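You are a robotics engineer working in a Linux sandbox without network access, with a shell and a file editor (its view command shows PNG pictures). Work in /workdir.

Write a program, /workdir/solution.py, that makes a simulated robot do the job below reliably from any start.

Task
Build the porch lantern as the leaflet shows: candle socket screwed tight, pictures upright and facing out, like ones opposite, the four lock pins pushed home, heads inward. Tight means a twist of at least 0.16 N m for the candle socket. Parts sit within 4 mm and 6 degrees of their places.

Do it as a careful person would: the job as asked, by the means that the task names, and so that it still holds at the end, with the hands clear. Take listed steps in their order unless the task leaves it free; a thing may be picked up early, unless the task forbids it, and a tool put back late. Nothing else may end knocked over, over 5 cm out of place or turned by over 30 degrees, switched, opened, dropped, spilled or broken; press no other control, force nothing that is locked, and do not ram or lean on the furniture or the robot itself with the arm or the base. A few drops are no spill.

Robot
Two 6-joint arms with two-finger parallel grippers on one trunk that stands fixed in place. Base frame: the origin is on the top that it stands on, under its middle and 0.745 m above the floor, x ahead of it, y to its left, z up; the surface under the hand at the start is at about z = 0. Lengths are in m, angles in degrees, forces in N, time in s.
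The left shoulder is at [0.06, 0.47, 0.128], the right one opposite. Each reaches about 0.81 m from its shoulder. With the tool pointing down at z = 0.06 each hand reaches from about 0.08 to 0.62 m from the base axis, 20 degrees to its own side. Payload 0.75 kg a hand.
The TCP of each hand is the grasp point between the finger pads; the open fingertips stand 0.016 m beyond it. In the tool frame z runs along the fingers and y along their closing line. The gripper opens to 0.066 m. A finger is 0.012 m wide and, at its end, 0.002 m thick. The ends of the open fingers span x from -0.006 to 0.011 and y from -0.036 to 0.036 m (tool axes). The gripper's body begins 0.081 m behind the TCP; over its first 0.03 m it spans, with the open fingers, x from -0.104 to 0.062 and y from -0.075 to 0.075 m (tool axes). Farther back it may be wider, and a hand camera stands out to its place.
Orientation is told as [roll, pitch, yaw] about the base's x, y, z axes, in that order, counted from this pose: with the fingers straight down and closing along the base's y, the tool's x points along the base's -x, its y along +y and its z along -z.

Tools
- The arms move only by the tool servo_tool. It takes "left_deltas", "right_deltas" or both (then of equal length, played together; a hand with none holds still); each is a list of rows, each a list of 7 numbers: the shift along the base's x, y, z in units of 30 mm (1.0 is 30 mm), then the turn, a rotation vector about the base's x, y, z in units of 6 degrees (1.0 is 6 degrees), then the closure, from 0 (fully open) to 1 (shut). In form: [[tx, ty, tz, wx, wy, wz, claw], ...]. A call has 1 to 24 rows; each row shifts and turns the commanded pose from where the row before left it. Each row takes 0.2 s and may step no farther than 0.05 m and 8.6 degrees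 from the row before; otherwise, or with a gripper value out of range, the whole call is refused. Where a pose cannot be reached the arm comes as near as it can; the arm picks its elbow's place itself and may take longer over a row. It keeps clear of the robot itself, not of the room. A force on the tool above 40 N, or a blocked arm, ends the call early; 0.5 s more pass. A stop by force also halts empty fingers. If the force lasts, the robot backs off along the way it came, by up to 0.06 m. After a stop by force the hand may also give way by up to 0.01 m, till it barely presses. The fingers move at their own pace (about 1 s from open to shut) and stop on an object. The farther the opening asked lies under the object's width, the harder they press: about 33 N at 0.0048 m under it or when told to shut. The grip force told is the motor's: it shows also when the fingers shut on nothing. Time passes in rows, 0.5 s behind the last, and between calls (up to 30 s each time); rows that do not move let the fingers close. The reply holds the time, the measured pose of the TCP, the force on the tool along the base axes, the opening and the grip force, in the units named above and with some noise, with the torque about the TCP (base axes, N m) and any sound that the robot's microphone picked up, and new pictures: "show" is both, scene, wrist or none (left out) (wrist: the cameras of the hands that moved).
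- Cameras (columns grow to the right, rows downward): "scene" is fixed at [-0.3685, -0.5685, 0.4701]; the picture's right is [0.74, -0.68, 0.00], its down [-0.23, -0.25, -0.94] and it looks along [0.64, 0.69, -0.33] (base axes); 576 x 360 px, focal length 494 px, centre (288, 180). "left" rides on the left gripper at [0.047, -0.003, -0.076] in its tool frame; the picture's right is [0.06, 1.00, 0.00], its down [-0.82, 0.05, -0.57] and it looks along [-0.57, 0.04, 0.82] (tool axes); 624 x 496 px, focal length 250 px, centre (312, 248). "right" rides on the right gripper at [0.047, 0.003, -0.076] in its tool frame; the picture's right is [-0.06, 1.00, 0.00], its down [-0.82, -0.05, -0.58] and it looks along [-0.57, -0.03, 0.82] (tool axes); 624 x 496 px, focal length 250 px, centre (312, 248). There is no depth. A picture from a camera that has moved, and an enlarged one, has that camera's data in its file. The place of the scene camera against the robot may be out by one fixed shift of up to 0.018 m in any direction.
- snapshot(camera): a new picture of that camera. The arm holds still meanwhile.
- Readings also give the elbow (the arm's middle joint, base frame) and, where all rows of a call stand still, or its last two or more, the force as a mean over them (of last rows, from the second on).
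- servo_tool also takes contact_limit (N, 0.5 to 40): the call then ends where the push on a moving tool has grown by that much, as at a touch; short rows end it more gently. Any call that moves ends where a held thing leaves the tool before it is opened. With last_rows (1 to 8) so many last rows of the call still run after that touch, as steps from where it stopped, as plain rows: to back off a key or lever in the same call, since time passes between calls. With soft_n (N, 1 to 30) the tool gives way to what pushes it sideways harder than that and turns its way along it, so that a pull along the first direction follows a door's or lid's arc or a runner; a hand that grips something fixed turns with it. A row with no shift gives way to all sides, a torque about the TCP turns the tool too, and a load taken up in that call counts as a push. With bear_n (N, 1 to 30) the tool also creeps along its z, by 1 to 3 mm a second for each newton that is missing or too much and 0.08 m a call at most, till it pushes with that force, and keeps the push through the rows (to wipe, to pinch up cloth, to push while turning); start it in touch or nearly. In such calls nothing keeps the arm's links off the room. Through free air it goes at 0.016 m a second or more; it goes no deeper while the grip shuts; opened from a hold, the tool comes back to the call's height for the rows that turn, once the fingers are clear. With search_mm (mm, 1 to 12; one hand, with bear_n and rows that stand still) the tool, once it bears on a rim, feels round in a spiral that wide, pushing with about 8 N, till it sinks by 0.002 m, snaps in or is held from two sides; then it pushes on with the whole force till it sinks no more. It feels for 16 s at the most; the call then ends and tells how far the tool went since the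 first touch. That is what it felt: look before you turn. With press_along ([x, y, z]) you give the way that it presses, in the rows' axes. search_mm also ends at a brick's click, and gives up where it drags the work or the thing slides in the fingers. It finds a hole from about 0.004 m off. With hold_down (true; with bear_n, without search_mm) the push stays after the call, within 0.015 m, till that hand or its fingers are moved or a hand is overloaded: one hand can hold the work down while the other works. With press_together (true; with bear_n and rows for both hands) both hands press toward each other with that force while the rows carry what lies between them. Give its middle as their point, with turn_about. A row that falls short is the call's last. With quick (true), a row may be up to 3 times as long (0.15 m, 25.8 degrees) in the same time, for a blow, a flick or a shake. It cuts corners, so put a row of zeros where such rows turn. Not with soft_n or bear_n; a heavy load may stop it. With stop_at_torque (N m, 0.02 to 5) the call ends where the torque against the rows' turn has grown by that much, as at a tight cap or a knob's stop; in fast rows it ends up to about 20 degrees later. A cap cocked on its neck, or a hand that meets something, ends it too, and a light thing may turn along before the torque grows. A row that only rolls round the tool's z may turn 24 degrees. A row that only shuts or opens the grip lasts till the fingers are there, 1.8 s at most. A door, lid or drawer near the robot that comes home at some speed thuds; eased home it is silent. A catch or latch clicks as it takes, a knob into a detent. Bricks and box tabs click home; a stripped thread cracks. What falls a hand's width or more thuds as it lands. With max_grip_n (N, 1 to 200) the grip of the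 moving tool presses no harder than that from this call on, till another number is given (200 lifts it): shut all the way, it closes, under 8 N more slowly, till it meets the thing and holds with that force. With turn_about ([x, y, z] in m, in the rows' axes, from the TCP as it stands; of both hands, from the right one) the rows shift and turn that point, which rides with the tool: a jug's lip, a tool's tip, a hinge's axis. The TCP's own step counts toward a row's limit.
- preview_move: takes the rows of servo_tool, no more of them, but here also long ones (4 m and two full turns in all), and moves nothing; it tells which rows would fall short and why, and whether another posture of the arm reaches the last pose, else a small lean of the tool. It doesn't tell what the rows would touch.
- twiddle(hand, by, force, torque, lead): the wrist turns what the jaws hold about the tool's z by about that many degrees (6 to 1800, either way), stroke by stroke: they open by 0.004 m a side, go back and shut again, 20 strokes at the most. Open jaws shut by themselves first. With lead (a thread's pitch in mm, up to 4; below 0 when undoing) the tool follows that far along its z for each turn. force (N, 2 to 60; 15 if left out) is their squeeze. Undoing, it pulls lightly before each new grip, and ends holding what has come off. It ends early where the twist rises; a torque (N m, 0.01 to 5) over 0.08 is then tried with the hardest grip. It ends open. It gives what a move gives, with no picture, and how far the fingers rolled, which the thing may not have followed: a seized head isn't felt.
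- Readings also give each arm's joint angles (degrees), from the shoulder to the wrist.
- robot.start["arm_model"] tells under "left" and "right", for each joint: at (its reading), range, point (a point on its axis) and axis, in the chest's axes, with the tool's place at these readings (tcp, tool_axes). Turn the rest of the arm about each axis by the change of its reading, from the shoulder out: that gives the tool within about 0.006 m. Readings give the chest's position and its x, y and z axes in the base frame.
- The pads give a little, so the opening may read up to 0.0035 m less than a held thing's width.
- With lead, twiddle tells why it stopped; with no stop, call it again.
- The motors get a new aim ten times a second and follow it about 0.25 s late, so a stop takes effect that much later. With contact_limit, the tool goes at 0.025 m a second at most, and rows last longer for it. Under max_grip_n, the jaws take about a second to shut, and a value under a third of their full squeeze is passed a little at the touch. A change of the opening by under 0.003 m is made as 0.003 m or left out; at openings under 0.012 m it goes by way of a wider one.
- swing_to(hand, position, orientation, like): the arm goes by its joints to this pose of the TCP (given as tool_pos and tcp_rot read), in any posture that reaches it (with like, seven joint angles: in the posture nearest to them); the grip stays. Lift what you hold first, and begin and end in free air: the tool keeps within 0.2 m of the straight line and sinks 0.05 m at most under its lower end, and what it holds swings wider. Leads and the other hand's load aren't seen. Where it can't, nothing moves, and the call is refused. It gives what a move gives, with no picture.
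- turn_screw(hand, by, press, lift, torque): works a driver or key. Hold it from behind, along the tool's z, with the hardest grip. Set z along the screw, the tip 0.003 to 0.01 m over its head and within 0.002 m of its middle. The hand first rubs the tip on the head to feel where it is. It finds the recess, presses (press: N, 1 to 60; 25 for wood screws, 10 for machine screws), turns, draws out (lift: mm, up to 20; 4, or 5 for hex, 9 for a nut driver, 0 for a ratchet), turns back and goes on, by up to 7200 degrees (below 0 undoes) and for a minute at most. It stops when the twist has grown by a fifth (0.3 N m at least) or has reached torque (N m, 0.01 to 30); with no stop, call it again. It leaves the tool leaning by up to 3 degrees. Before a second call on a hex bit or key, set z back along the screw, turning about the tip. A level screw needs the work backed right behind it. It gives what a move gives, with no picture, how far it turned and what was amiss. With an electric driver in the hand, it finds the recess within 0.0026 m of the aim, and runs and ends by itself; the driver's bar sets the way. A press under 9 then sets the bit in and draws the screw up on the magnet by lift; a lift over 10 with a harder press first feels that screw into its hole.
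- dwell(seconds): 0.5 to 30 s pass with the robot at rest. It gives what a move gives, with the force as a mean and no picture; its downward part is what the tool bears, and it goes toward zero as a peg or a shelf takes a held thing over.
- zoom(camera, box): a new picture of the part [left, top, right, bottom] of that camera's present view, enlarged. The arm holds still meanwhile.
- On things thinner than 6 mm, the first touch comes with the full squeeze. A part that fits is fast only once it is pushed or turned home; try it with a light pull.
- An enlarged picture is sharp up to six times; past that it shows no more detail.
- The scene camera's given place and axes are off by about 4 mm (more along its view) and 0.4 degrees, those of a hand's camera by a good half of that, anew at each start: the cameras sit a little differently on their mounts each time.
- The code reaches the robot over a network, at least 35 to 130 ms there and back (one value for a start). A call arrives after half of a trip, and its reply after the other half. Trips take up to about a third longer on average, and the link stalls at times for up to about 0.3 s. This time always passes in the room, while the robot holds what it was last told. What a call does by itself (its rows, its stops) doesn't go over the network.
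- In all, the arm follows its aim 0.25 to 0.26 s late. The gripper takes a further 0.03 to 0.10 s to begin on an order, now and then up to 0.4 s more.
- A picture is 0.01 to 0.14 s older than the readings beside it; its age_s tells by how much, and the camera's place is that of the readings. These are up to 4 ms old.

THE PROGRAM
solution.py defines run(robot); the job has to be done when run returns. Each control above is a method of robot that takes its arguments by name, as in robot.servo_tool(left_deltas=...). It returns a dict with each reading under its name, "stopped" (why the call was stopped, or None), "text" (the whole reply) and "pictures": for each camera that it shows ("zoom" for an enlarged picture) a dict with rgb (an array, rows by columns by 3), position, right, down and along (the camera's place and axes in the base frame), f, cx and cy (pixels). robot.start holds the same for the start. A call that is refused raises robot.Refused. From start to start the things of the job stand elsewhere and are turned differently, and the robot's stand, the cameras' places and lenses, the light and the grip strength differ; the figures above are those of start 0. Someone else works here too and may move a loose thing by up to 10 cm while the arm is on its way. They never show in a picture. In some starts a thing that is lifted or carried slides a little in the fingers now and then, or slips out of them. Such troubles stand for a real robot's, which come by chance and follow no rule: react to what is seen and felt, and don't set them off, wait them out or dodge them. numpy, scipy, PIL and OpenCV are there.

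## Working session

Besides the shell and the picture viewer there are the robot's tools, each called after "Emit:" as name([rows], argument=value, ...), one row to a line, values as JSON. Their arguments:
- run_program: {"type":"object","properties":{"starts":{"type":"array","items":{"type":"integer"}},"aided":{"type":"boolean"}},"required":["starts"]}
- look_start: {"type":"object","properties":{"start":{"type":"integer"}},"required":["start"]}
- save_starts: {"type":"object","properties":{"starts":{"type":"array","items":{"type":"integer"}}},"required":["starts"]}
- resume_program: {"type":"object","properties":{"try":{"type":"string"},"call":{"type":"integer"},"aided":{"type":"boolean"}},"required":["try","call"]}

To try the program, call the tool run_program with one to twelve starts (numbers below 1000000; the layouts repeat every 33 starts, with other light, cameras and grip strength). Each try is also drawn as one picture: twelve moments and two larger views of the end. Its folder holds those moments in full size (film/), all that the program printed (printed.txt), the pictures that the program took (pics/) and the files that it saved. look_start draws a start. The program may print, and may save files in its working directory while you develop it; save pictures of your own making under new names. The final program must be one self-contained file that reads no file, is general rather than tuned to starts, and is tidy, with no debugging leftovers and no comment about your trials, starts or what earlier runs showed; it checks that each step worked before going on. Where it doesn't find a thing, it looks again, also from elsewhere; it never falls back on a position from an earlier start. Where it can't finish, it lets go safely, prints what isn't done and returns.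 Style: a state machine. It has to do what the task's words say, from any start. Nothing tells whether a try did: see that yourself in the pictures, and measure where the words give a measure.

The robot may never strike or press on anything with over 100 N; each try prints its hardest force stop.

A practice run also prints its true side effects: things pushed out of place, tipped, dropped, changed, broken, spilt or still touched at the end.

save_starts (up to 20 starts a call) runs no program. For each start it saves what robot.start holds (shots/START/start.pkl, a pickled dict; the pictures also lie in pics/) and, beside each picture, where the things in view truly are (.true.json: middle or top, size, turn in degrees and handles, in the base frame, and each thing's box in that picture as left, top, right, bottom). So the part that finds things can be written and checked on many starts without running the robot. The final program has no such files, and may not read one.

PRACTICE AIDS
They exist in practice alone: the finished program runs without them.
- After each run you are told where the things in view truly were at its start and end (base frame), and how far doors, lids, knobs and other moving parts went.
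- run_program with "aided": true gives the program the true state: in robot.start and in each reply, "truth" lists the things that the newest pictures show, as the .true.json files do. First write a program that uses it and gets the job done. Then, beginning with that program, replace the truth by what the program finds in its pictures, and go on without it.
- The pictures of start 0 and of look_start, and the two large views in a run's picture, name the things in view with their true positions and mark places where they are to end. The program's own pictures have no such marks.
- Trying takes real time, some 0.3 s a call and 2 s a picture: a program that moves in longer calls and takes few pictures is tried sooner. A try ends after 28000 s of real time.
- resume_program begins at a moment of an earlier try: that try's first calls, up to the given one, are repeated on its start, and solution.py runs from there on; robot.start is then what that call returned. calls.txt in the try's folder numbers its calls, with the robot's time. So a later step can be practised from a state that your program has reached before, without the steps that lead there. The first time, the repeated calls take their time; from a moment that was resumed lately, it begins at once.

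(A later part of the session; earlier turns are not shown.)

```bash
cd /workdir; wc -l src/*.py; cat src/d_world.py
```

```text
   179 src/a_base.py
   238 src/b_shapes.py
   196 src/c_vision.py
   251 src/d_world.py
   256 src/e_arm.py
   191 src/f_find.py
   143 src/g_plan.py
   276 src/h_eyes.py
   479 src/i_grips.py
   663 src/z_job.py
  2872 total
# ---------------------------------------------------------------- the estimate of the world

WORK_AREA = np.array([[-0.1, -0.42], [0.68, 0.74]])
FREE_AREA = WORK_AREA - [[0.15, 0], [0, 0]]
TRUSTED, DOUBTED = 0.75, 0.4


class Node:
    """A frame whose pose on its parent is part of the estimate."""

    def __init__(self, world, parent, local, covariance):
        self.world, self.parent, self.local = world, parent, local
        self.block = world.enrol(self)
        self.forget(covariance)

    def pose(self):
        return self.local if self.parent is None else self.parent.pose() @ self.local

    def own_motion(self):
        return adjoint(self.pose())

    def jacobian(self):
        """The frame's motion in the base frame for a change of each estimated number."""
        result = np.zeros((6, len(self.world.covariance))) if self.parent is None \
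            else self.parent.jacobian()
        result[:, self.block] += self.own_motion()
        return result

    def correct(self, step):
        self.local = self.local @ small_pose(step)

    def forget(self, covariance):
        """Drops what is known about the pose and starts anew from a covariance."""
        self.world.covariance[self.block] = self.world.covariance[:, self.block] = 0
        self.loosen(covariance)

    def loosen(self, covariance):
        self.world.covariance[self.block, self.block] += covariance

    def fade(self, keep, covariance):
        """Lets a passing error decay towards zero and a new one take its place."""
        self.local = blend(np.eye(4), self.local, keep)
        self.world.covariance[self.block] *= keep
        self.world.covariance[:, self.block] *= keep
        self.loosen((1 - keep ** 2) * covariance)


class Linkage(Node):
    """An arm's joints; the estimated numbers are the offsets of their readings."""

    def __init__(self, world, shoulder, covariance):
        super().__init__(world, shoulder, None, covariance)
        self.readings, self.offsets = np.zeros(6), np.zeros(6)

    def pose(self):
        return self.parent.pose() @ forward(self.readings + self.offsets)

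    def own_motion(self):
        return adjoint(self.parent.pose()) @ joint_twists(self.readings + self.offsets)

    def correct(self, step):
        self.offsets = self.offsets + step


class Camera(Node):
    """A camera on a hand or in the room."""

    def __init__(self, world, name, parent, local, covariance, data):
        super().__init__(world, parent, local, covariance)
        self.name, self.lens, self.table_colours = name, Lens(data), []


class Body(Node):
    """A thing on the table, in a holder, in a hand or in the lantern.

    Its agreement is the share of its edges, and of those of its load, that showed in the last pictures.
    """

    def __init__(self, world, name, shape):
        super().__init__(world, None, np.eye(4), np.zeros((6, 6)))
        self.name, self.shape = name, shape
        self.known, self.seat, self.sunk, self.fast = False, None, 0.0, False
        self.kind, self.slack, self.laid, self.last_place = None, None, None, None
        self.doubt_among([])
        self.agreement, self.origin, self.failures = TRUSTED, None, collections.Counter()

    def put(self, parent, where, covariance, slack=None):
        """Sets the body at a pose in the base frame, from now on riding on a parent.

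        The slack is the covariance of the shifts that it may make there unnoticed.
        """
        self.parent, self.known, self.slack = parent, True, covariance if slack is None else slack
        self.local = self.laid = where if parent is None else inverse(parent.pose()) @ where
        self.agreement = TRUSTED
        self.failures.clear()
        self.forget(covariance)

    def doubt_among(self, twins):
        """Begins a vote among poses, seen from the present one, in which the body looks nearly alike."""
        self.twins, self.votes = twins if len(twins) > 1 else [], np.zeros(len(twins))

    def restate(self, change):
        """Moves the body to a pose seen from its present one; its doubts stay as they are in the room."""
        axes, covariance = adjoint(inverse(change)), self.world.covariance
        self.local, self.laid, self.slack = self.local @ change, self.laid @ change, axes @ self.slack @ axes.T
        covariance[self.block] = axes @ covariance[self.block]
        covariance[:, self.block] = covariance[:, self.block] @ axes.T

    def root(self):
        """The body on the table, or in a hand, that carries this one."""
        return self.parent.root() if isinstance(self.parent, Body) else self

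    def load(self):
        return [body for body in self.world.bodies if body.known and body is not self and body.root() is self]

    def miss(self):
        """Notes that the body did not show, so that it and its carrier are sought."""
        self.agreement = self.root().agreement = 0.0

    def unseat(self):
        if self.seat:
            self.seat.body = None
        self.seat, self.fast, self.sunk = None, False, 0.0

    def lose(self):
        """Notes that the body is no longer where it was."""
        self.unseat()
        self.parent, self.local, self.known, self.last_place = None, self.pose(), False, self.middle()

    def middle(self):
        return apply(self.pose(), self.shape.centre)

    def corners(self):
        return apply(self.pose(), self.shape.corners)


class World:
    """Kalman filter over the calibration of arms and cameras and the poses of all bodies."""

    def __init__(self):
        self.nodes, self.bodies, self.arms = [], [], []
        self.covariance = np.zeros((0, 0))
        self.floor, self.area = 0.0, FREE_AREA.copy()

    def enrol(self, node):
        self.nodes.append(node)
        self.covariance = np.pad(self.covariance, (0, 6))
        return slice(len(self.covariance) - 6, len(self.covariance))

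    def add(self, name, shape):
        self.bodies.append(Body(self, name, shape))
        return self.bodies[-1]

    def sensitivity(self, observer, body):
        """How a body moves against another frame, in its own axes, with each estimated number."""
        return adjoint(inverse(body.pose())) @ (body.jacobian() - observer.jacobian())

    def doubt(self, observer, body):
        rows = self.sensitivity(observer, body)
        return rows @ self.covariance @ rows.T

    def solids(self, skip=()):
        """Pose, shape and owner of everything that takes up room."""
        found = [(body.pose(), body.shape, body) for body in self.bodies if body.known]
        found += [(where, shape, arm) for arm in self.arms for where, shape in arm.solids()]
        found.append((np.eye(4), TRUNK, self))
        return [solid for solid in found if solid[2] not in skip]

    def screen(self, camera, where, skip=()):
        """A test of which points, given in a camera's frame, are hidden from it at a pose."""
        own = [arm for arm in self.arms if arm.camera is camera]
        view = inverse(where)
        solids = [(view @ frame, shape, 0.5 * MM if isinstance(owner, Body) else 3 * MM)
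                  for frame, shape, owner in self.solids([*skip, *own])]
        solids += [(inverse(camera.local) @ frame, FINGER, 2.5 * MM)
                   for arm in own for frame in finger_poses(arm.opening)]
        centres = np.array([apply(frame, shape.centre) for frame, shape, _ in solids])
        radii = np.array([shape.radius + margin for _, shape, margin in solids])

        def hidden(points):
            result = np.zeros(len(points), bool)
            share = np.clip(centres @ points.T / (points ** 2).sum(1), 0, 1)
            near = norm(centres[:, None] - share[..., None] * points, axis=2) < radii[:, None]
            for index in np.flatnonzero(near.any(1)):
                frame, shape, margin = solids[index]
                back, some = inverse(frame), near[index] & ~result
                result[some] = shape.blocks(apply(back, points[some]), back[:3, 3], margin)
            return result
        return hidden

    def fit(self, picture, body, pinned=None, slack=0, load=()):
        """Fits a body, with a load, near its expected place; `pinned` says to how many pixels that is right."""
        camera, where = picture.camera.pose(), body.pose()
        screen = self.screen(picture.camera, camera, [body, *load])
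        shape = Group([(np.eye(4), body.shape)] + [(inverse(where) @ one.pose(), one.shape.plain) for one in load])
        return fit_shape(picture, shape, inverse(camera) @ where, self.doubt(picture.camera, body) + slack,
                         lambda points, relative: screen(apply(relative, points)), pinned)

    def track(self, picture, body, load=()):
        """Fits a body that may have shifted, by a little or by its whole slack; tells also whether it has."""
        fit, shifted = self.fit(picture, body, load=load), 0
        for share, gain, least in ((1 / 16, 0.06, 0), (1, 0.13, MM)):
            if fit and (fit.support < 0.75 or fit.surprise > 4):
                wide = self.fit(picture, body, slack=share * body.slack, load=load)
                if wide and wide.good and wide.count > max(18, 0.75 * fit.count) \
                        and wide.merit > max(fit.merit + gain, 0.55) and fit.apart(wide) > least:
                    fit, shifted = wide, share
        body.loosen(shifted * body.slack)
        if fit and body.parent is None:
            body.agreement += (fit.support - body.agreement) * fit.count / (fit.count + 80)
        return fit, shifted > 0

    def absorb(self, camera, body, fit):
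        """Corrects the whole estimate with one fit."""
        damping = np.linalg.inv(np.eye(6) + fit.information @ spread(0.12, 0.08))
        information, gradient = damping @ fit.information, damping @ fit.gradient
        total = np.zeros(len(self.covariance))
        for _ in range(4):
            rows = self.sensitivity(camera, body)
            miss = difference(inverse(camera.pose()) @ body.pose(), fit.relative)
            shared = self.covariance @ rows.T
            gain = shared @ np.linalg.inv(np.eye(6) + information @ rows @ shared)
            step = gain @ (information @ (miss + rows @ total) + gradient) - total
            total += step
            for node in self.nodes:
                node.correct(step[node.block])
            if np.abs(step).max() < 2e-3:
                break
        self.covariance -= gain @ information @ shared.T
        self.covariance = (self.covariance + self.covariance.T) / 2

    def measure(self, picture, bodies, watched):
        """Fits bodies in a picture, one after another; gives the fit of each that shows.

        What stands on the table is tracked with its load; of the rest, only the watched bodies are tracked.
        """
        carriers, fits = [body for body in bodies if body.parent is None and body.load()], {}
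        for body in carriers:
            fit, shifted = self.track(picture, body, body.load())
            if shifted:
                self.absorb(picture.camera, body, fit)
        for body in bodies:
            tracked = body not in carriers and (body.parent is None or body in watched)
            fit = self.track(picture, body)[0] if tracked else self.fit(picture, body)
            if fit:
                fits[body] = fit
                if fit.good:
                    self.absorb(picture.camera, body, fit)
        return fits
```

```bash
cd /workdir; sed -n 1,420p src/z_job.py
```

```text
# ---------------------------------------------------------------- the job

TIGHT = 0.29
TIGHT_WHEN_SLIPPING = 0.23
SNUG = 1.5 * MM
HOME = 2.5 * MM
NEARLY_HOME = 3.5 * MM
JAMMING = {PANEL: 7.0, SOCKET: 7.0}
MOST_SETBACKS = 8
MOST_ROUNDS = 150
MOST_WINDING = 8 * 360 * DEG
PLAYS = {SOCKET: spread([0.3, 0.3, 1.5], 0.5), CANDLE: spread([0.5, 0.5, 2], [0.7, 0.7, 5]),
         POST: spread(0.3, [0.5, 0.5, 1.5]), PANEL: spread(0.6, 0.5), FRAME: spread(0.8, 0.4),
         PIN: spread([2, 0.4, 0.4], 3)}
JOSTLED = spread([1, 1, 0.05], [0.05, 0.05, 0.6])


class Job:
    """The state machine. Each state is a method that returns the next state.

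    `choose` settles what comes next. A part goes by `approach`, `grasp`, `carry`, `align`, `insert`,
    `press`, `release` and `verify`. A state whose check fails leads to `recover`.
    """

    def __init__(self, robot):
        self.world = World()
        self.link = Link(robot, self.world)
        self.left, self.right = (Arm(self.world, self.link, name) for name in ('left', 'right'))
        self.eyes = Eyes(self.world, self.link)
        add = self.world.add
        self.base, self.frame = add('base', BASE), add('frame', FRAME)
        self.socket, self.candle = add('socket', SOCKET), add('candle', CANDLE)
        self.holder, self.rack = add('post holder', POST_HOLDER), add('panel holder', PANEL_HOLDER)
        self.leaflet = add('leaflet', LEAFLET)
        self.posts = [add('post', POST) for _ in range(4)]
        self.panels = [add('panel', PANEL.plain) for _ in range(4)]
        self.pins = [add('pin', PIN) for _ in range(4)]
        self.parts = [self.socket, self.candle, *self.posts, *self.panels, self.frame, *self.pins]
        self.post_seats = [post_seat(self.base, corner) for corner in range(4)]
        self.panel_seats, self.frame_seats, self.pin_seats = [], [], []
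        self.state, self.move, self.passed, self.finds = 'calibrate', None, set(), []
        self.rounds, self.setbacks, self.wound, self.tries = 0, 0, 0.0, collections.Counter()

    def run(self):
        while self.state:
            try:
                self.state = getattr(self, self.state)()
            except (StepFailed, ValueError) as failure:
                print(f'{self.state}: {failure}')
                self.setbacks += 1
                self.state = 'recover' if self.setbacks < MOST_SETBACKS else 'give_up'

    # ------------------------------------------------------------ helpers

    def other(self, arm):
        return self.right if arm is self.left else self.left

    def park(self, arm):
        joints = np.array([-25 * arm.side, -42, 108, 0, 80, 0]) * DEG
        if norm(joints - arm.joints) > 0.1:
            travel(arm, joints)

    def free_arm(self, point):
        """The empty hand that is nearest to a point, with the other one out of its way."""
        arm = nearest_arm([arm for arm in self.world.arms if not arm.held], point)
        if not self.other(arm).held:
            self.park(self.other(arm))
        return arm

    def noise(self):
        return min(0.5 * self.setbacks, 2)

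    def back_off(self, arm, opening):
        """Opens the fingers and draws the hand back."""
        arm.held = None
        arm.set_opening(min(opening, WIDEST))
        arm.shift(-arm.pose()[:3, 2] * STANDOFF, 6 * MM)

    # ------------------------------------------------------------ getting to know the table

    def calibrate(self):
        """Finds the base and learns from it how the arms truly stand."""
        self.world.floor, self.world.area[1, 0] = TALLEST, 0.52
        self.base.known = False
        for arm in self.world.arms:
            arm.doubt_calibration()
        self.park(self.right)
        for _ in range(8):
            if not self.base.known:
                self.eyes.scan(self.left, [self.base], np.array([0.34, 0.08, 0]))
        if not self.base.known:
            raise StepFailed('the base was not found')
        album = self.eyes.calibrate(self.left, self.base, 6)
        self.park(self.left)
        album += self.eyes.calibrate(self.right, self.base, 6)
        self.eyes.recalibrate(self.base, album)
        self.passed.add('calibrate')
        return 'survey'

    def survey(self):
        """Looks over the table till every thing is found, first round where a lost one was last."""
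        wanted = [body for body in self.world.bodies if not body.known and body is not self.rack]
        if 'survey' in self.passed:
            wanted = [body for body in wanted if body is not self.leaflet]
        self.finds += [body for body in wanted if body not in self.finds
                       and (body.shape in (PIN, FRAME) or body.last_place is not None)]
        self.eyes.times_seen[:] = 0
        for view, side in enumerate([-1] * 3 + [1] * 4 + [-1, -1, 1, 1] * 3):
            missing = [body for body in wanted if not body.known]
            if not missing:
                break
            self.world.floor = min(max(2 * body.shape.half[2] for body in missing) + 0.06, TALLEST)
            focus = missing[0].last_place if view < 5 else None
            rails = [panel.middle() for panel in self.panels if panel.known]
            if rails and not self.rack.known and view % 3:
                focus = rails[0]
            self.eyes.scan(self.free_arm(np.array([0.3, side, 0]) if focus is None else focus), missing, focus)
            self.fill_holders()
        self.passed.add('survey')
        self.world.floor, self.world.area = 0.0, FREE_AREA.copy()
        missing = [body for body in wanted if not body.known and body is not self.leaflet]
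        if missing:
            raise StepFailed(f'the {missing[0].name} was not found')
        return 'choose'

    def study_finds(self):
        """Looks at a new find from close by, since a small thing and the turn of a square one are easily mistaken."""
        body, lines = self.finds.pop(), []
        arm = self.free_arm(body.middle())
        self.passed.discard(body)
        for _ in range(4 if body.known else 0):
            self.eyes.aim(arm, body.corners(), [body], unlike=lines, steep=0.65)
            lines.append(self.eyes.line_of_sight(arm.camera, body.corners()))
            if body in self.eyes.look(arm.camera, [body], margin=0.03):
                if not (body.twins and self.eyes.orient(body)) and (len(lines) > 1 or tilt_of(body.pose()) < 3 * DEG):
                    break
            elif len(lines) > 1 and self.setbacks < 3:
                body.lose()
                raise StepFailed(f'what seemed to be the {body.name} is none')
        return 'choose'

    def seek(self):
        """Looks for a thing that the pictures no longer show where it was, with the hands kept high."""
        body = min(self.doubted(), key=lambda one: one.parent is not None)
        body.agreement = TRUSTED
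        if body.parent is None and body in self.parts:
            body.lose()
        elif body.parent is None:
            self.world.floor = TALLEST
            for arm in self.world.arms:
                self.park(arm)
            if not self.eyes.relocate(self.free_arm(body.middle()), body) and (body.load() or body is self.base):
                body.miss()
                raise StepFailed(f'the {body.name} was not found again')
        else:
            self.find_again(body)
        return 'choose'

    def find_again(self, body):
        """Looks for a part in its holder or seat, where it seemed to be and then where it was laid."""
        for body.local in (body.local, body.laid):
            body.loosen(body.slack)
            if self.examine(body, self.free_arm(body.middle()), 2):
                if body.seat and body is not self.socket:
                    body.fast = body.seat.shortfall(body) < NEARLY_HOME
                return
        body.lose()

    def doubted(self):
        return [body for body in self.world.bodies if body.known and body.agreement < DOUBTED
                and body not in (self.left.held, self.right.held)]

    def fill_holders(self):
        """A found holder tells where its posts are, and the panels where their holder is."""
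        if self.holder.known and 'posts' not in self.passed:
            self.passed.add('posts')
            for post, place in zip(self.posts, POST_PLACES):
                post.put(self.holder, self.holder.pose() @ pose(place * MM), IN_HOLDER / 4, IN_HOLDER)
                post.sunk = POST_FOOT * MM
                post.doubt_among(QUARTERS)
        if all(panel.known for panel in self.panels) and not self.rack.known:
            self.place_rack(np.array([apply(panel.pose(), UP * PANEL_HEIGHT * MM) for panel in self.panels]))

    def place_rack(self, rails):
        """Sets the panels' holder under their top rails; if these are out of line, the odd ones are sought anew."""
        across = np.linalg.svd(rails[:, :2] - rails[:, :2].mean(0))[2][0]
        normals = np.array([panel.pose()[:2, 1] for panel in self.panels])
        normal = np.sign(normals @ across) @ normals
        where = pose(rails.mean(0) * (1, 1, 0), rot_z(np.arctan2(-normal[0], normal[1])))
        tops = np.array(sorted(apply(inverse(where), rails)[:, :2] / MM, key=lambda top: top[1]))
        if np.abs(tops - np.c_[np.zeros(4), RACK_SLOTS]).max() > 18:
            self.panels[norm(rails - np.median(rails, axis=0), axis=1).argmax()].known = False
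            min(self.panels, key=lambda panel: panel.agreement).known = False
            return
        self.rack.put(None, where, spread([7, 5, 0.3], [0.1, 0.1, 2.5]), SHOVED)
        for panel, slot, top in zip(self.panels, RACK_SLOTS, tops):
            lean = np.clip((slot - top[1]) / PANEL_HEIGHT, -3 * DEG, 3 * DEG)
            panel.put(self.rack, where @ pose(np.array([0, slot, RACK_FLOOR]) * MM, rot_x(lean)), IN_RACK)
            panel.sunk = 18 * MM

    def study_posts(self):
        """Looks at the posts' heads from three sides for their grooves and holes."""
        posts, arm, lines = self.holder.load(), self.free_arm(self.holder.middle()), []
        for _ in range(3):
            heads = np.vstack([apply(post.pose(), box(12, 12, 110, POST_TOP) * MM) for post in posts])
            self.eyes.aim(arm, heads, posts, (0.16, 0.26), lines, steep=0.65)
            self.eyes.look(arm.camera, [self.holder, *posts], heads)
            for post in posts:
                self.eyes.orient(post)
            lines.append(self.eyes.line_of_sight(arm.camera, heads))
        if not all(post.votes.any() for post in posts):
            raise StepFailed('the grooves of the posts were not made out')
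        return 'choose'

    def study_panels(self):
        """Reads the panels' pictures, and settles their sides by the way the frame is best put on."""
        for attempt in range(12):
            unread = [panel for panel in self.panels if not panel.kind]
            if not unread:
                break
            panel = unread[attempt % len(unread)]
            likely = next((other.pose()[:3, 1] for other in self.panels if other.kind), panel.middle())
            turned_away = (panel.pose()[:3, 1] @ likely < 0) != (attempt % 3 == 2)
            where, arm = panel.pose() @ pose(rotation=rot_z(np.pi * turned_away)), self.free_arm(panel.middle())
            self.eyes.aim(arm, apply(where, OVER_MOTIF[::7]), distances=(0.2, 0.34), steep=0.85, front=-where[:3, 1])
            self.eyes.look(arm.camera, [self.rack, *unread], np.vstack([panel.corners() for panel in self.panels]))
            for panel in unread:
                self.eyes.identify(panel)
        kinds = collections.Counter(panel.kind for panel in self.panels)
        if kinds['maple'] != 2 or kinds['pine'] != 2:
            for panel in self.panels:
                if kinds[panel.kind] > 2:
                    panel.kind, panel.shape = None, PANEL.plain
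            raise StepFailed('the pictures on the panels were not made out')
        posts = [seat.body for seat in self.post_seats]
        quarter = min((0, 1), key=lambda first: Planner(
            self.world, [self.frame], [frame_seat(self.base, posts, first + half) for half in (0, 2)]).best()[0])
        self.frame_seats = [frame_seat(self.base, posts, quarter + half) for half in (0, 2)]
        self.panel_seats = [panel_seat(self.base, posts, (quarter + side) % 4) for side in range(4)]
        self.pin_seats = [pin_seat(post) for post in posts]
        return 'choose'

    # ------------------------------------------------------------ settling what comes next

    def next_step(self):
        """The parts and the seats of the first step of the leaflet that is not done."""
        maples, pines = ([panel for panel in self.panels if panel.kind in (kind, None)] for kind in ('maple', 'pine'))
        steps = [([self.socket], socket_seats(self.base)), ([self.candle], candle_seats(self.socket)),
                 (self.posts, self.post_seats), (maples, self.panel_seats[::2]), (pines, self.panel_seats[1::2]),
                 ([self.frame], self.frame_seats), (self.pins, self.pin_seats)]
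        for parts, seats in steps:
            bodies = [body for body in parts if not body.seat]
            if bodies:
                return bodies, [seat for seat in seats if not seat.body]
        return [], []

    def room_making_move(self):
        """A move that clears the place where the lantern is to stand, or draws a far base there."""
        small = [self.socket, self.candle, *self.pins]
        for body in (*small, self.base):
            if body in self.passed or body.seat or self.tries[body] == 3 or self.socket.seat and body not in self.pins:
                continue
            self.tries[body] += 1
            goal = self.base.pose() if self.socket.seat else \
                building_place(self.world, self.base, small if body in small else [])
            future = [(blend(self.base.pose(), goal, share), BASE) for share in (0.5, 1)]
            if body in self.pins:
                move = plan_clearing(self.world, body, future + [(goal, LANTERN)], self.parts[:-4])
            elif np.allclose(goal, self.base.pose()):
                move = None
            elif body in small:
                move = plan_clearing(self.world, body, future, [])
            else:
                move = Planner(self.world, [body], [Seat(None, goal)]).best()[1]
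            if move:
                return move
            self.passed.add(body)
        return None

    def choose(self):
        """Settles which part comes next, and with which hand and grip."""
        self.rounds += 1
        if self.rounds > MOST_ROUNDS:
            return 'give_up'
        if 'calibrate' not in self.passed:
            return 'calibrate'
        self.world.floor = 0.0
        if self.doubted():
            return 'seek'
        if 'survey' not in self.passed or not all(body.known for body in (self.base, self.holder, *self.parts)):
            return 'survey'
        if self.finds:
            return 'study_finds'
        bodies, seats = self.next_step()
        started = [body for body in self.parts if body.seat and not body.fast]
        held = [arm.held for arm in self.world.arms if arm.held]
        self.move = None if held or started else self.room_making_move()
        if self.move:
            return 'approach'
        if started:
            seat = started[0].seat
            self.move = Planner(self.world, started[:1], [seat], self.noise()).finish(seat, seat.shortfall(started[0]))
        elif not bodies:
            return 'inspect'
        elif bodies[0].shape is POST and not all(post.votes.any() for post in self.holder.load()):
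            return 'study_posts'
        elif bodies[0] in self.panels and not self.panel_seats:
            return 'study_panels'
        else:
            strays = [] if held else [body for body in bodies if body.last_place is not None]
            self.move = strays and plan_move(self.world, strays, seats, self.noise()) \
                or plan_move(self.world, held or bodies, seats, self.noise())
        if not self.move:
            for body in started or bodies:
                body.agreement = 0.0
            raise StepFailed(f'no grip brings the {(started or bodies)[0].name} to its place')
        return 'carry' if held else 'approach'

    # ------------------------------------------------------------ taking a part

    def approach(self):
        """Brings the open hand to the part, and looks at it twice on the way."""
        body, arm, grip = self.move.body, self.move.arm, self.move.grip
        if self.other(arm).held is not body:
            self.park(self.other(arm))
        arm.set_opening(grip.wide)
        for back in (70 * MM, STANDOFF):
            before = body.pose()
            joints = arm.joints_for(drawn_back(before @ grip.pose, back))
            if back > STANDOFF and Room(arm).clearance(joints) < 10 * MM:
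                continue
            travel(arm, joints)
            if not any(body in self.eyes.look(arm.camera, [body], margin=margin) for margin in (0.025, 0.08)):
                body.miss()
                raise StepFailed(f'the {body.name} is not where it was')
            if body.twins and self.eyes.orient(body) or norm(difference(before, body.pose())[:3]) > 12 * MM:
                raise StepFailed(f'the {body.name} does not stand as planned')
        return 'pinch' if isinstance(grip, Pinch) else 'grasp'

    def reach_in(self):
        """Moves the open fingers round the part."""
        arm, goal = self.move.arm, self.move.body.pose() @ self.move.grip.pose
        if arm.advance(goal, apply(goal, [PINCH]), goal[:3, 2], 3.5 * MM, patience=12 * MM, most=12) > 3 * MM:
            arm.shift(-goal[:3, 2] * STANDOFF)
            raise StepFailed(f'the fingers did not get round the {self.move.body.name}')

    def grasp(self):
        """Closes the fingers on the part and takes it from where it is."""
        body, arm, grip = self.move.body, self.move.arm, self.move.grip
        body.failures[arm, grip] += 1
        self.reach_in()
        arm.set_opening(0)
        if not -3 * MM < arm.opening - grip.width < grip.skew + 0.6 * MM:
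            self.back_off(arm, grip.wide)
            raise StepFailed(f'the fingers did not close on the {body.name}')
        giver = self.other(arm)
        body.origin = (body.parent, body.local, body.sunk, body.slack) if body.sunk else None
        take_in_hand(body, arm, grip)
        if body is self.base:
            return 'drag'
        if body.seat:
            return 'screw' if body is self.socket else 'press'
        if giver.held:
            self.back_off(giver, giver.grip.wide)
            self.park(giver)
            self.eyes.look(arm.camera, [body])
            return 'choose'
        self.eyes.look(arm.camera, [body])
        arm.shift((body.pose()[:3, 2] if body.sunk else UP) * (body.sunk + HOVER))
        body.sunk = 0.0
        body.loosen(body.slack / 16)
        self.eyes.look(arm.camera, [body])
        return 'carry'

    def drag(self):
        """Slides the base over the table by its stud, with the finger tips resting on it."""
        self.move.arm.shift((self.move.seat.home() - self.base.pose())[:3, 3] * (1, 1, 0) - 1.5 * MM * UP)
        self.passed.add(self.base)
        return 'release'

    def carry(self):
        """Takes the part to just before its seat, or to where the other hand is to take it."""
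        body, arm, seat = self.move.body, self.move.arm, self.move.seat
        self.park(self.other(arm))
        travel(arm, arm.joints_for((seat.home() if self.move.then else seat.waiting()) @ inverse(body.local)))
        body.loosen(body.slack / 36)
        if not self.move.then:
            return 'align' if seat.mates else 'press'
        for camera in (arm.camera, self.eyes.scene):
            self.eyes.look(camera, [body])
        self.move = self.move.then
        return 'approach'

    # ------------------------------------------------------------ putting it in

    def tool_goal(self, gap):
        """The tool's pose that brings the held part to a gap before its first touch."""
        return self.move.seat.path(gap) @ inverse(self.move.body.local)

    def sight(self, cameras):
        """Measures the held part against its mates, as a whole and where they are to meet."""
        body, seat = self.move.body, self.move.seat
        pairs = np.stack([apply(body.pose(), seat.keys), seat.targets()], axis=1)
        for camera in cameras:
            self.eyes.look(camera, [body, *seat.mates], np.vstack([body.corners(), *pairs]), 0.02)
            for pair in pairs:
                if norm(seat.doubt(body)) > 0.4 * seat.play:
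                    self.eyes.look(camera, [body, *seat.mates], pair, 0.02)

    def sight_from_aside(self, limits):
        """Lets the other hand look from new sides, once for each limit that the doubt is over, in plays."""
        body, arm, seat = self.move.body, self.move.arm, self.move.seat
        for limit in limits:
            doubt, observer = seat.doubt(body), self.other(arm)
            if norm(doubt) > limit * seat.play:
                points = np.vstack([apply(body.pose(), seat.keys), seat.targets()])
                points = np.vstack([points + offset for offset in box(8, 8, -4, 12) * MM])
                future = arm.solids(arm.joints_for(self.tool_goal(self.move.short - seat.depth)))
                self.eyes.aim(observer, points, unlike=[doubt / norm(doubt)], extra=future, steep=0.4)
                self.sight([observer.camera])
```

```bash
cd /workdir; sed -n 420,670p src/z_job.py
```

```text
                self.sight([observer.camera])
        if self.base.agreement < DOUBTED + 0.1:
            self.base.miss()
            raise StepFailed('the base is not where it was')
        if norm(seat.doubt(body)) > 3 * seat.play:
            raise StepFailed(f'the pictures do not tell where the {body.name} is')

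    def align(self):
        """Measures the part against its seat, by its own hand's camera and from the side."""
        self.sight([self.move.arm.camera, self.eyes.scene])
        self.sight_from_aside((0.55, 0.55, 1.3, 1.3))
        return 'insert'

    def feed(self, gap, step, way=None, **options):
        """Moves the held part along its seat's way to a gap; gives what is left of that way."""
        body, seat, goal = self.move.body, self.move.seat, self.tool_goal(gap)
        keys = apply(goal @ body.local, seat.keys if seat.mates else [(0, 0, 0)])
        return self.move.arm.advance(goal, keys, seat.heading() if way is None else way, step,
                                     most=JAMMING.get(body.shape, np.inf), **options)

    def insert(self):
        """Starts the part in its seat, and feels whether it goes in."""
        body, arm, seat = self.move.body, self.move.arm, self.move.seat
        if body.shape is PIN:
            self.feed(HOVER / 2, 2 * MM, -UP)
        elif seat.lead_in and self.feed(seat.lead_in - 5 * MM, 2.5 * MM) > 2.5 * MM \
                or self.feed(10 * MM, 3 * MM) > 4 * MM:
            raise StepFailed(f'the {body.name} met something on its way in')
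        self.sight([arm.camera])
        if norm(seat.doubt(body)) > seat.play:
            self.sight([self.other(arm).camera])
        self.sight_from_aside((1.5, 1.5))
        reach = min(seat.depth - self.move.short, 7 * MM)
        if reach - self.feed(-reach, 1.8 * MM, guided=reach - 3 * MM) < min(3.5 * MM, seat.depth / 4):
            raise StepFailed(f'the {body.name} did not go in')
        body.seat, seat.body = seat, body
        return 'screw' if body is self.socket else 'press'

    def press(self):
        """Moves the part on till it is home, or as near to that as the hand can go.

        A panel outside its grooves would fall over, so it is let go only if it went in freely and shows there.
        """
        body, arm, seat, short = self.move.body, self.move.arm, self.move.seat, self.move.short
        beyond = 0.0 if short else 4 * MM if seat.parent and seat.way[2] else 1.5 * MM
        left = self.feed(short - seat.depth - beyond, 5 * MM, guided=np.inf, patience=8 * MM)
        if body.shape is PANEL:
            cameras = (arm.camera, self.other(arm).camera, self.eyes.scene)
            if left > 20 * MM or not any(body in self.eyes.look(camera, [body, *seat.mates]) for camera in cameras):
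                body.unseat()
                raise StepFailed('the panel does not run in its grooves')
        return 'release'

    def pinch(self):
        """Squeezes a pin home between its head and the far side of the tenon."""
        pin, arm, grip = self.move.body, self.move.arm, self.move.grip
        self.reach_in()
        offset = pin.seat.heading() * (grip.width - PINCHED) / 2 - 3 * MM * UP
        arm.close_along(grip.width + 2 * MM, PINCHED, offset)
        arm.set_opening(0)
        out = arm.opening + 1.2 * MM - PINCHED
        out, doubt = (max(out, 0), 0.5) if out > -1.5 * MM else (pin.seat.shortfall(pin) / 2, 8)
        pin.put(pin.seat.parent, pin.seat.home() @ pose((-out, 0, 0)), spread([doubt, 0.5, 0.5], 2), PLAYS[PIN])
        self.back_off(arm, arm.opening + SPARE)
        return 'verify'

    def screw(self):
        """Turns the socket by one stroke, and presses on it so that the base does not turn along."""
        arm, tight = self.move.arm, False
        self.park(self.other(arm))
        if tilt_of(arm.pose() @ inverse(self.move.grip.pose)) > 4 * DEG:
            self.wound += 90 * DEG
            return 'regrip'
        end = arm.joints[5] + Room(arm, [self.base]).free_roll(1, self.move.grip.wide)
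        self.wound += max(end - arm.joints[5], 90 * DEG)
        for _ in range(6):
            arm.bear_down(9 * MM)
            if end - arm.joints[5] < 4 * DEG or not arm.roll(end - arm.joints[5], 5 * DEG, stop_at_torque=0.1):
                break
            tight = self.tighten(end)
            if tight:
                break
        self.base.loosen(spread([1, 1, 0], [0, 0, 2]))
        return 'release' if tight else 'regrip'

    def tighten(self, end):
        """Turns on in small steps while the socket resists; True once the twist is high, or stays fairly high."""
        arm, twists = self.move.arm, []
        arm.bear_down(9 * MM)
        for _ in range(int((end - arm.joints[5]) / (2 * DEG))):
            arm.roll(2 * DEG, 1.1 * DEG)
            twists.append(arm.twist())
            if twists[-1] > TIGHT or len(twists) > 7 and np.median(twists[-5:]) > TIGHT_WHEN_SLIPPING:
                return True
            if len(twists) > 4 and max(twists[-3:]) < 0.12:
                break
        return False

    def regrip(self):
        """Lets go of the socket and turns the hand back for the next stroke."""
        arm, grip = self.move.arm, self.move.grip
        self.let_go(grip.wide)
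        if self.wound > MOST_WINDING:
            self.socket.unseat()
            self.socket.sunk, self.wound = 8 * MM, 0.0
            raise StepFailed('the socket does not come tight')
        arm.roll(Room(arm, [self.base]).free_roll(-1, grip.wide), 8 * DEG)
        self.eyes.look(arm.camera, [self.socket, self.base])
        spin = yaw_of(inverse(self.socket.pose()) @ arm.pose() @ inverse(grip.pose))
        self.socket.put(self.base, self.socket.pose() @ pose(rotation=rot_z(spin)), PLAYS[SOCKET])
        return 'grasp'

    def let_go(self, opening):
        """Leaves the part in its seat or on the table."""
        body, arm, seat = self.move.body, self.move.arm, self.move.seat
        where = body.pose()
        arm.relax()
        if body.seat:
            out = max(seat.shortfall(body), 0) if body.shape in (PIN, SOCKET) else 0
            body.put(seat.parent, seat.home() @ pose(-seat.way * out), PLAYS[body.shape])
            self.base.loosen(JOSTLED)
        else:
            resting = pose(where[:3, 3] * (1, 1, 0), rot_z(yaw_of(where)))
            body.put(None, resting, spread([1.5, 1.5, 0.3], [0.2, 0.2, 20 if arm.grip.skew else 5]), SHOVED)
        self.back_off(arm, opening)

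    def release(self):
        """Lets go; how far in the part has come is then left to the pictures."""
        body, seat = self.move.body, self.move.seat
        out = max(seat.shortfall(body), 0) if body.shape is not PIN else 0
        self.let_go(self.move.grip.loose)
        if body.seat:
            body.loosen(spread(np.abs(seat.way) * (3 + out / MM / 2), 0))
        return 'verify'

    # ------------------------------------------------------------ checking

    def examine(self, body, arm, first_view=0):
        """Looks at a part, also from new places, till it is clear how it sits; False if it does not show.

        A look from above or from afar tells the height poorly, so a part that seems off is looked at again.
        """
        seen, lines, seat = False, [], body.seat
        for view in range(first_view, 4):
            if view > 1:
                self.eyes.aim(arm, body.corners(), [body], unlike=lines, steep=0.5)
            camera = self.eyes.scene if view == 1 else arm.camera
            seen |= body in self.eyes.look(camera, [body, self.base], body.corners(), 0.03)
            lines.append(self.eyes.line_of_sight(arm.camera, body.corners()))
            if seen and (not seat or seat.depth_doubt(body) < MM):
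                if not seat or view > 1 or not seat.way[2] or abs(seat.shortfall(body)) < HOME:
                    break
                body.loosen(spread([0, 0, 3], 0))
        if seat and seat.shortfall(body) < -5 * MM:
            body.put(seat.parent, seat.home(), PLAYS[body.shape])
            return False
        return seen

    def verify(self):
        """Checks that the part sits where it should; else it is pressed again, or taken out."""
        body, seat = self.move.body, self.move.body.seat
        if not self.examine(body, self.move.arm):
            body.miss()
            raise StepFailed(f'the {body.name} is not where it was left')
        if seat:
            out = seat.shortfall(body)
            if out > seat.depth - 2 * MM:
                body.unseat()
                body.sunk = max(seat.depth + seat.lead_in - out, 0) * abs(seat.way[2])
                raise StepFailed(f'the {body.name} is not in its seat')
            body.fast = out < (min(SNUG + self.setbacks * MM / 2, HOME) if body.shape is PIN else HOME)
            if body.fast:
                self.setbacks = 0
            elif not self.move.short:
                raise StepFailed(f'the {body.name} stands {out / MM:.0f} mm out')
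        return 'choose'

    def inspect(self):
        """Looks the finished lantern over, and takes the hands away."""
        arm = self.free_arm(self.base.middle())
        for pin in self.pins:
            pin.loosen(PLAYS[PIN])
        heads = np.vstack([pin.corners() for pin in self.pins])
        self.eyes.aim(arm, heads, self.pins, (0.2, 0.35), steep=0.9)
        self.eyes.look(arm.camera, [self.frame, *self.pins])
        for pin in self.pins:
            pin.fast = pin.seat.shortfall(pin) < NEARLY_HOME
        if not all(pin.fast for pin in self.pins):
            raise StepFailed('a pin has come out again')
        return 'finish'

    # ------------------------------------------------------------ when a step fails

    def recover(self):
        """Frees a held part from its seat, or the hand from a seated part, for a new try."""
        if self.move and not self.move.body.known:
            self.guess_fall(self.move.body, self.move.seat)
        for arm in self.world.arms:
            arm.anchor()
            body, seat = arm.held, self.move and self.move.seat
            if body and (body.seat or body is self.base):
                self.let_go(arm.grip.loose)
            elif body:
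                body.loosen(body.slack / 9)
                if seat and seat.mates and norm(seat.across() @ difference(seat.home(), body.pose())[:3]) < 0.03:
                    way_out = seat.depth + seat.lead_in + 12 * MM - seat.shortfall(body)
                    if way_out > -HOVER:
                        arm.shift(-seat.heading() * max(way_out, 5 * MM))
        return 'choose'

    def guess_fall(self, body, seat):
        """A part that slipped right over its holder or its seat is first sought there."""
        def over(where):
            return norm((where - body.pose())[:2, 3]) < 12 * MM
        if body.origin and over(body.origin[0].pose() @ body.origin[1]):
            holder, local, body.sunk, slack = body.origin
            body.put(holder, holder.pose() @ local, slack)
        elif seat and seat.mates and over(seat.home()):
            body.put(seat.parent, seat.home(), PLAYS[body.shape] + spread(np.abs(seat.way) * 8, 0))
            body.seat, seat.body = seat, body
        body.agreement, self.move = 0.0, None

    def give_up(self):
        """Sets down what a hand still holds."""
        for arm in self.world.arms:
            with contextlib.suppress(StepFailed):
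                if arm.held and not arm.held.seat and arm.held is not self.base:
                    set_down(arm)
            with contextlib.suppress(StepFailed):
                if arm.held:
                    self.back_off(arm, arm.grip.wide)
        return 'finish'

    def finish(self):
        for arm in self.world.arms:
            with contextlib.suppress(StepFailed):
                self.park(arm)
        undone = [body.name for body in self.parts if not body.fast]
        print('Not in place: ' + ', '.join(undone) if undone else 'The lantern is built.')
        return None


def run(robot):
    Job(robot).run()
```

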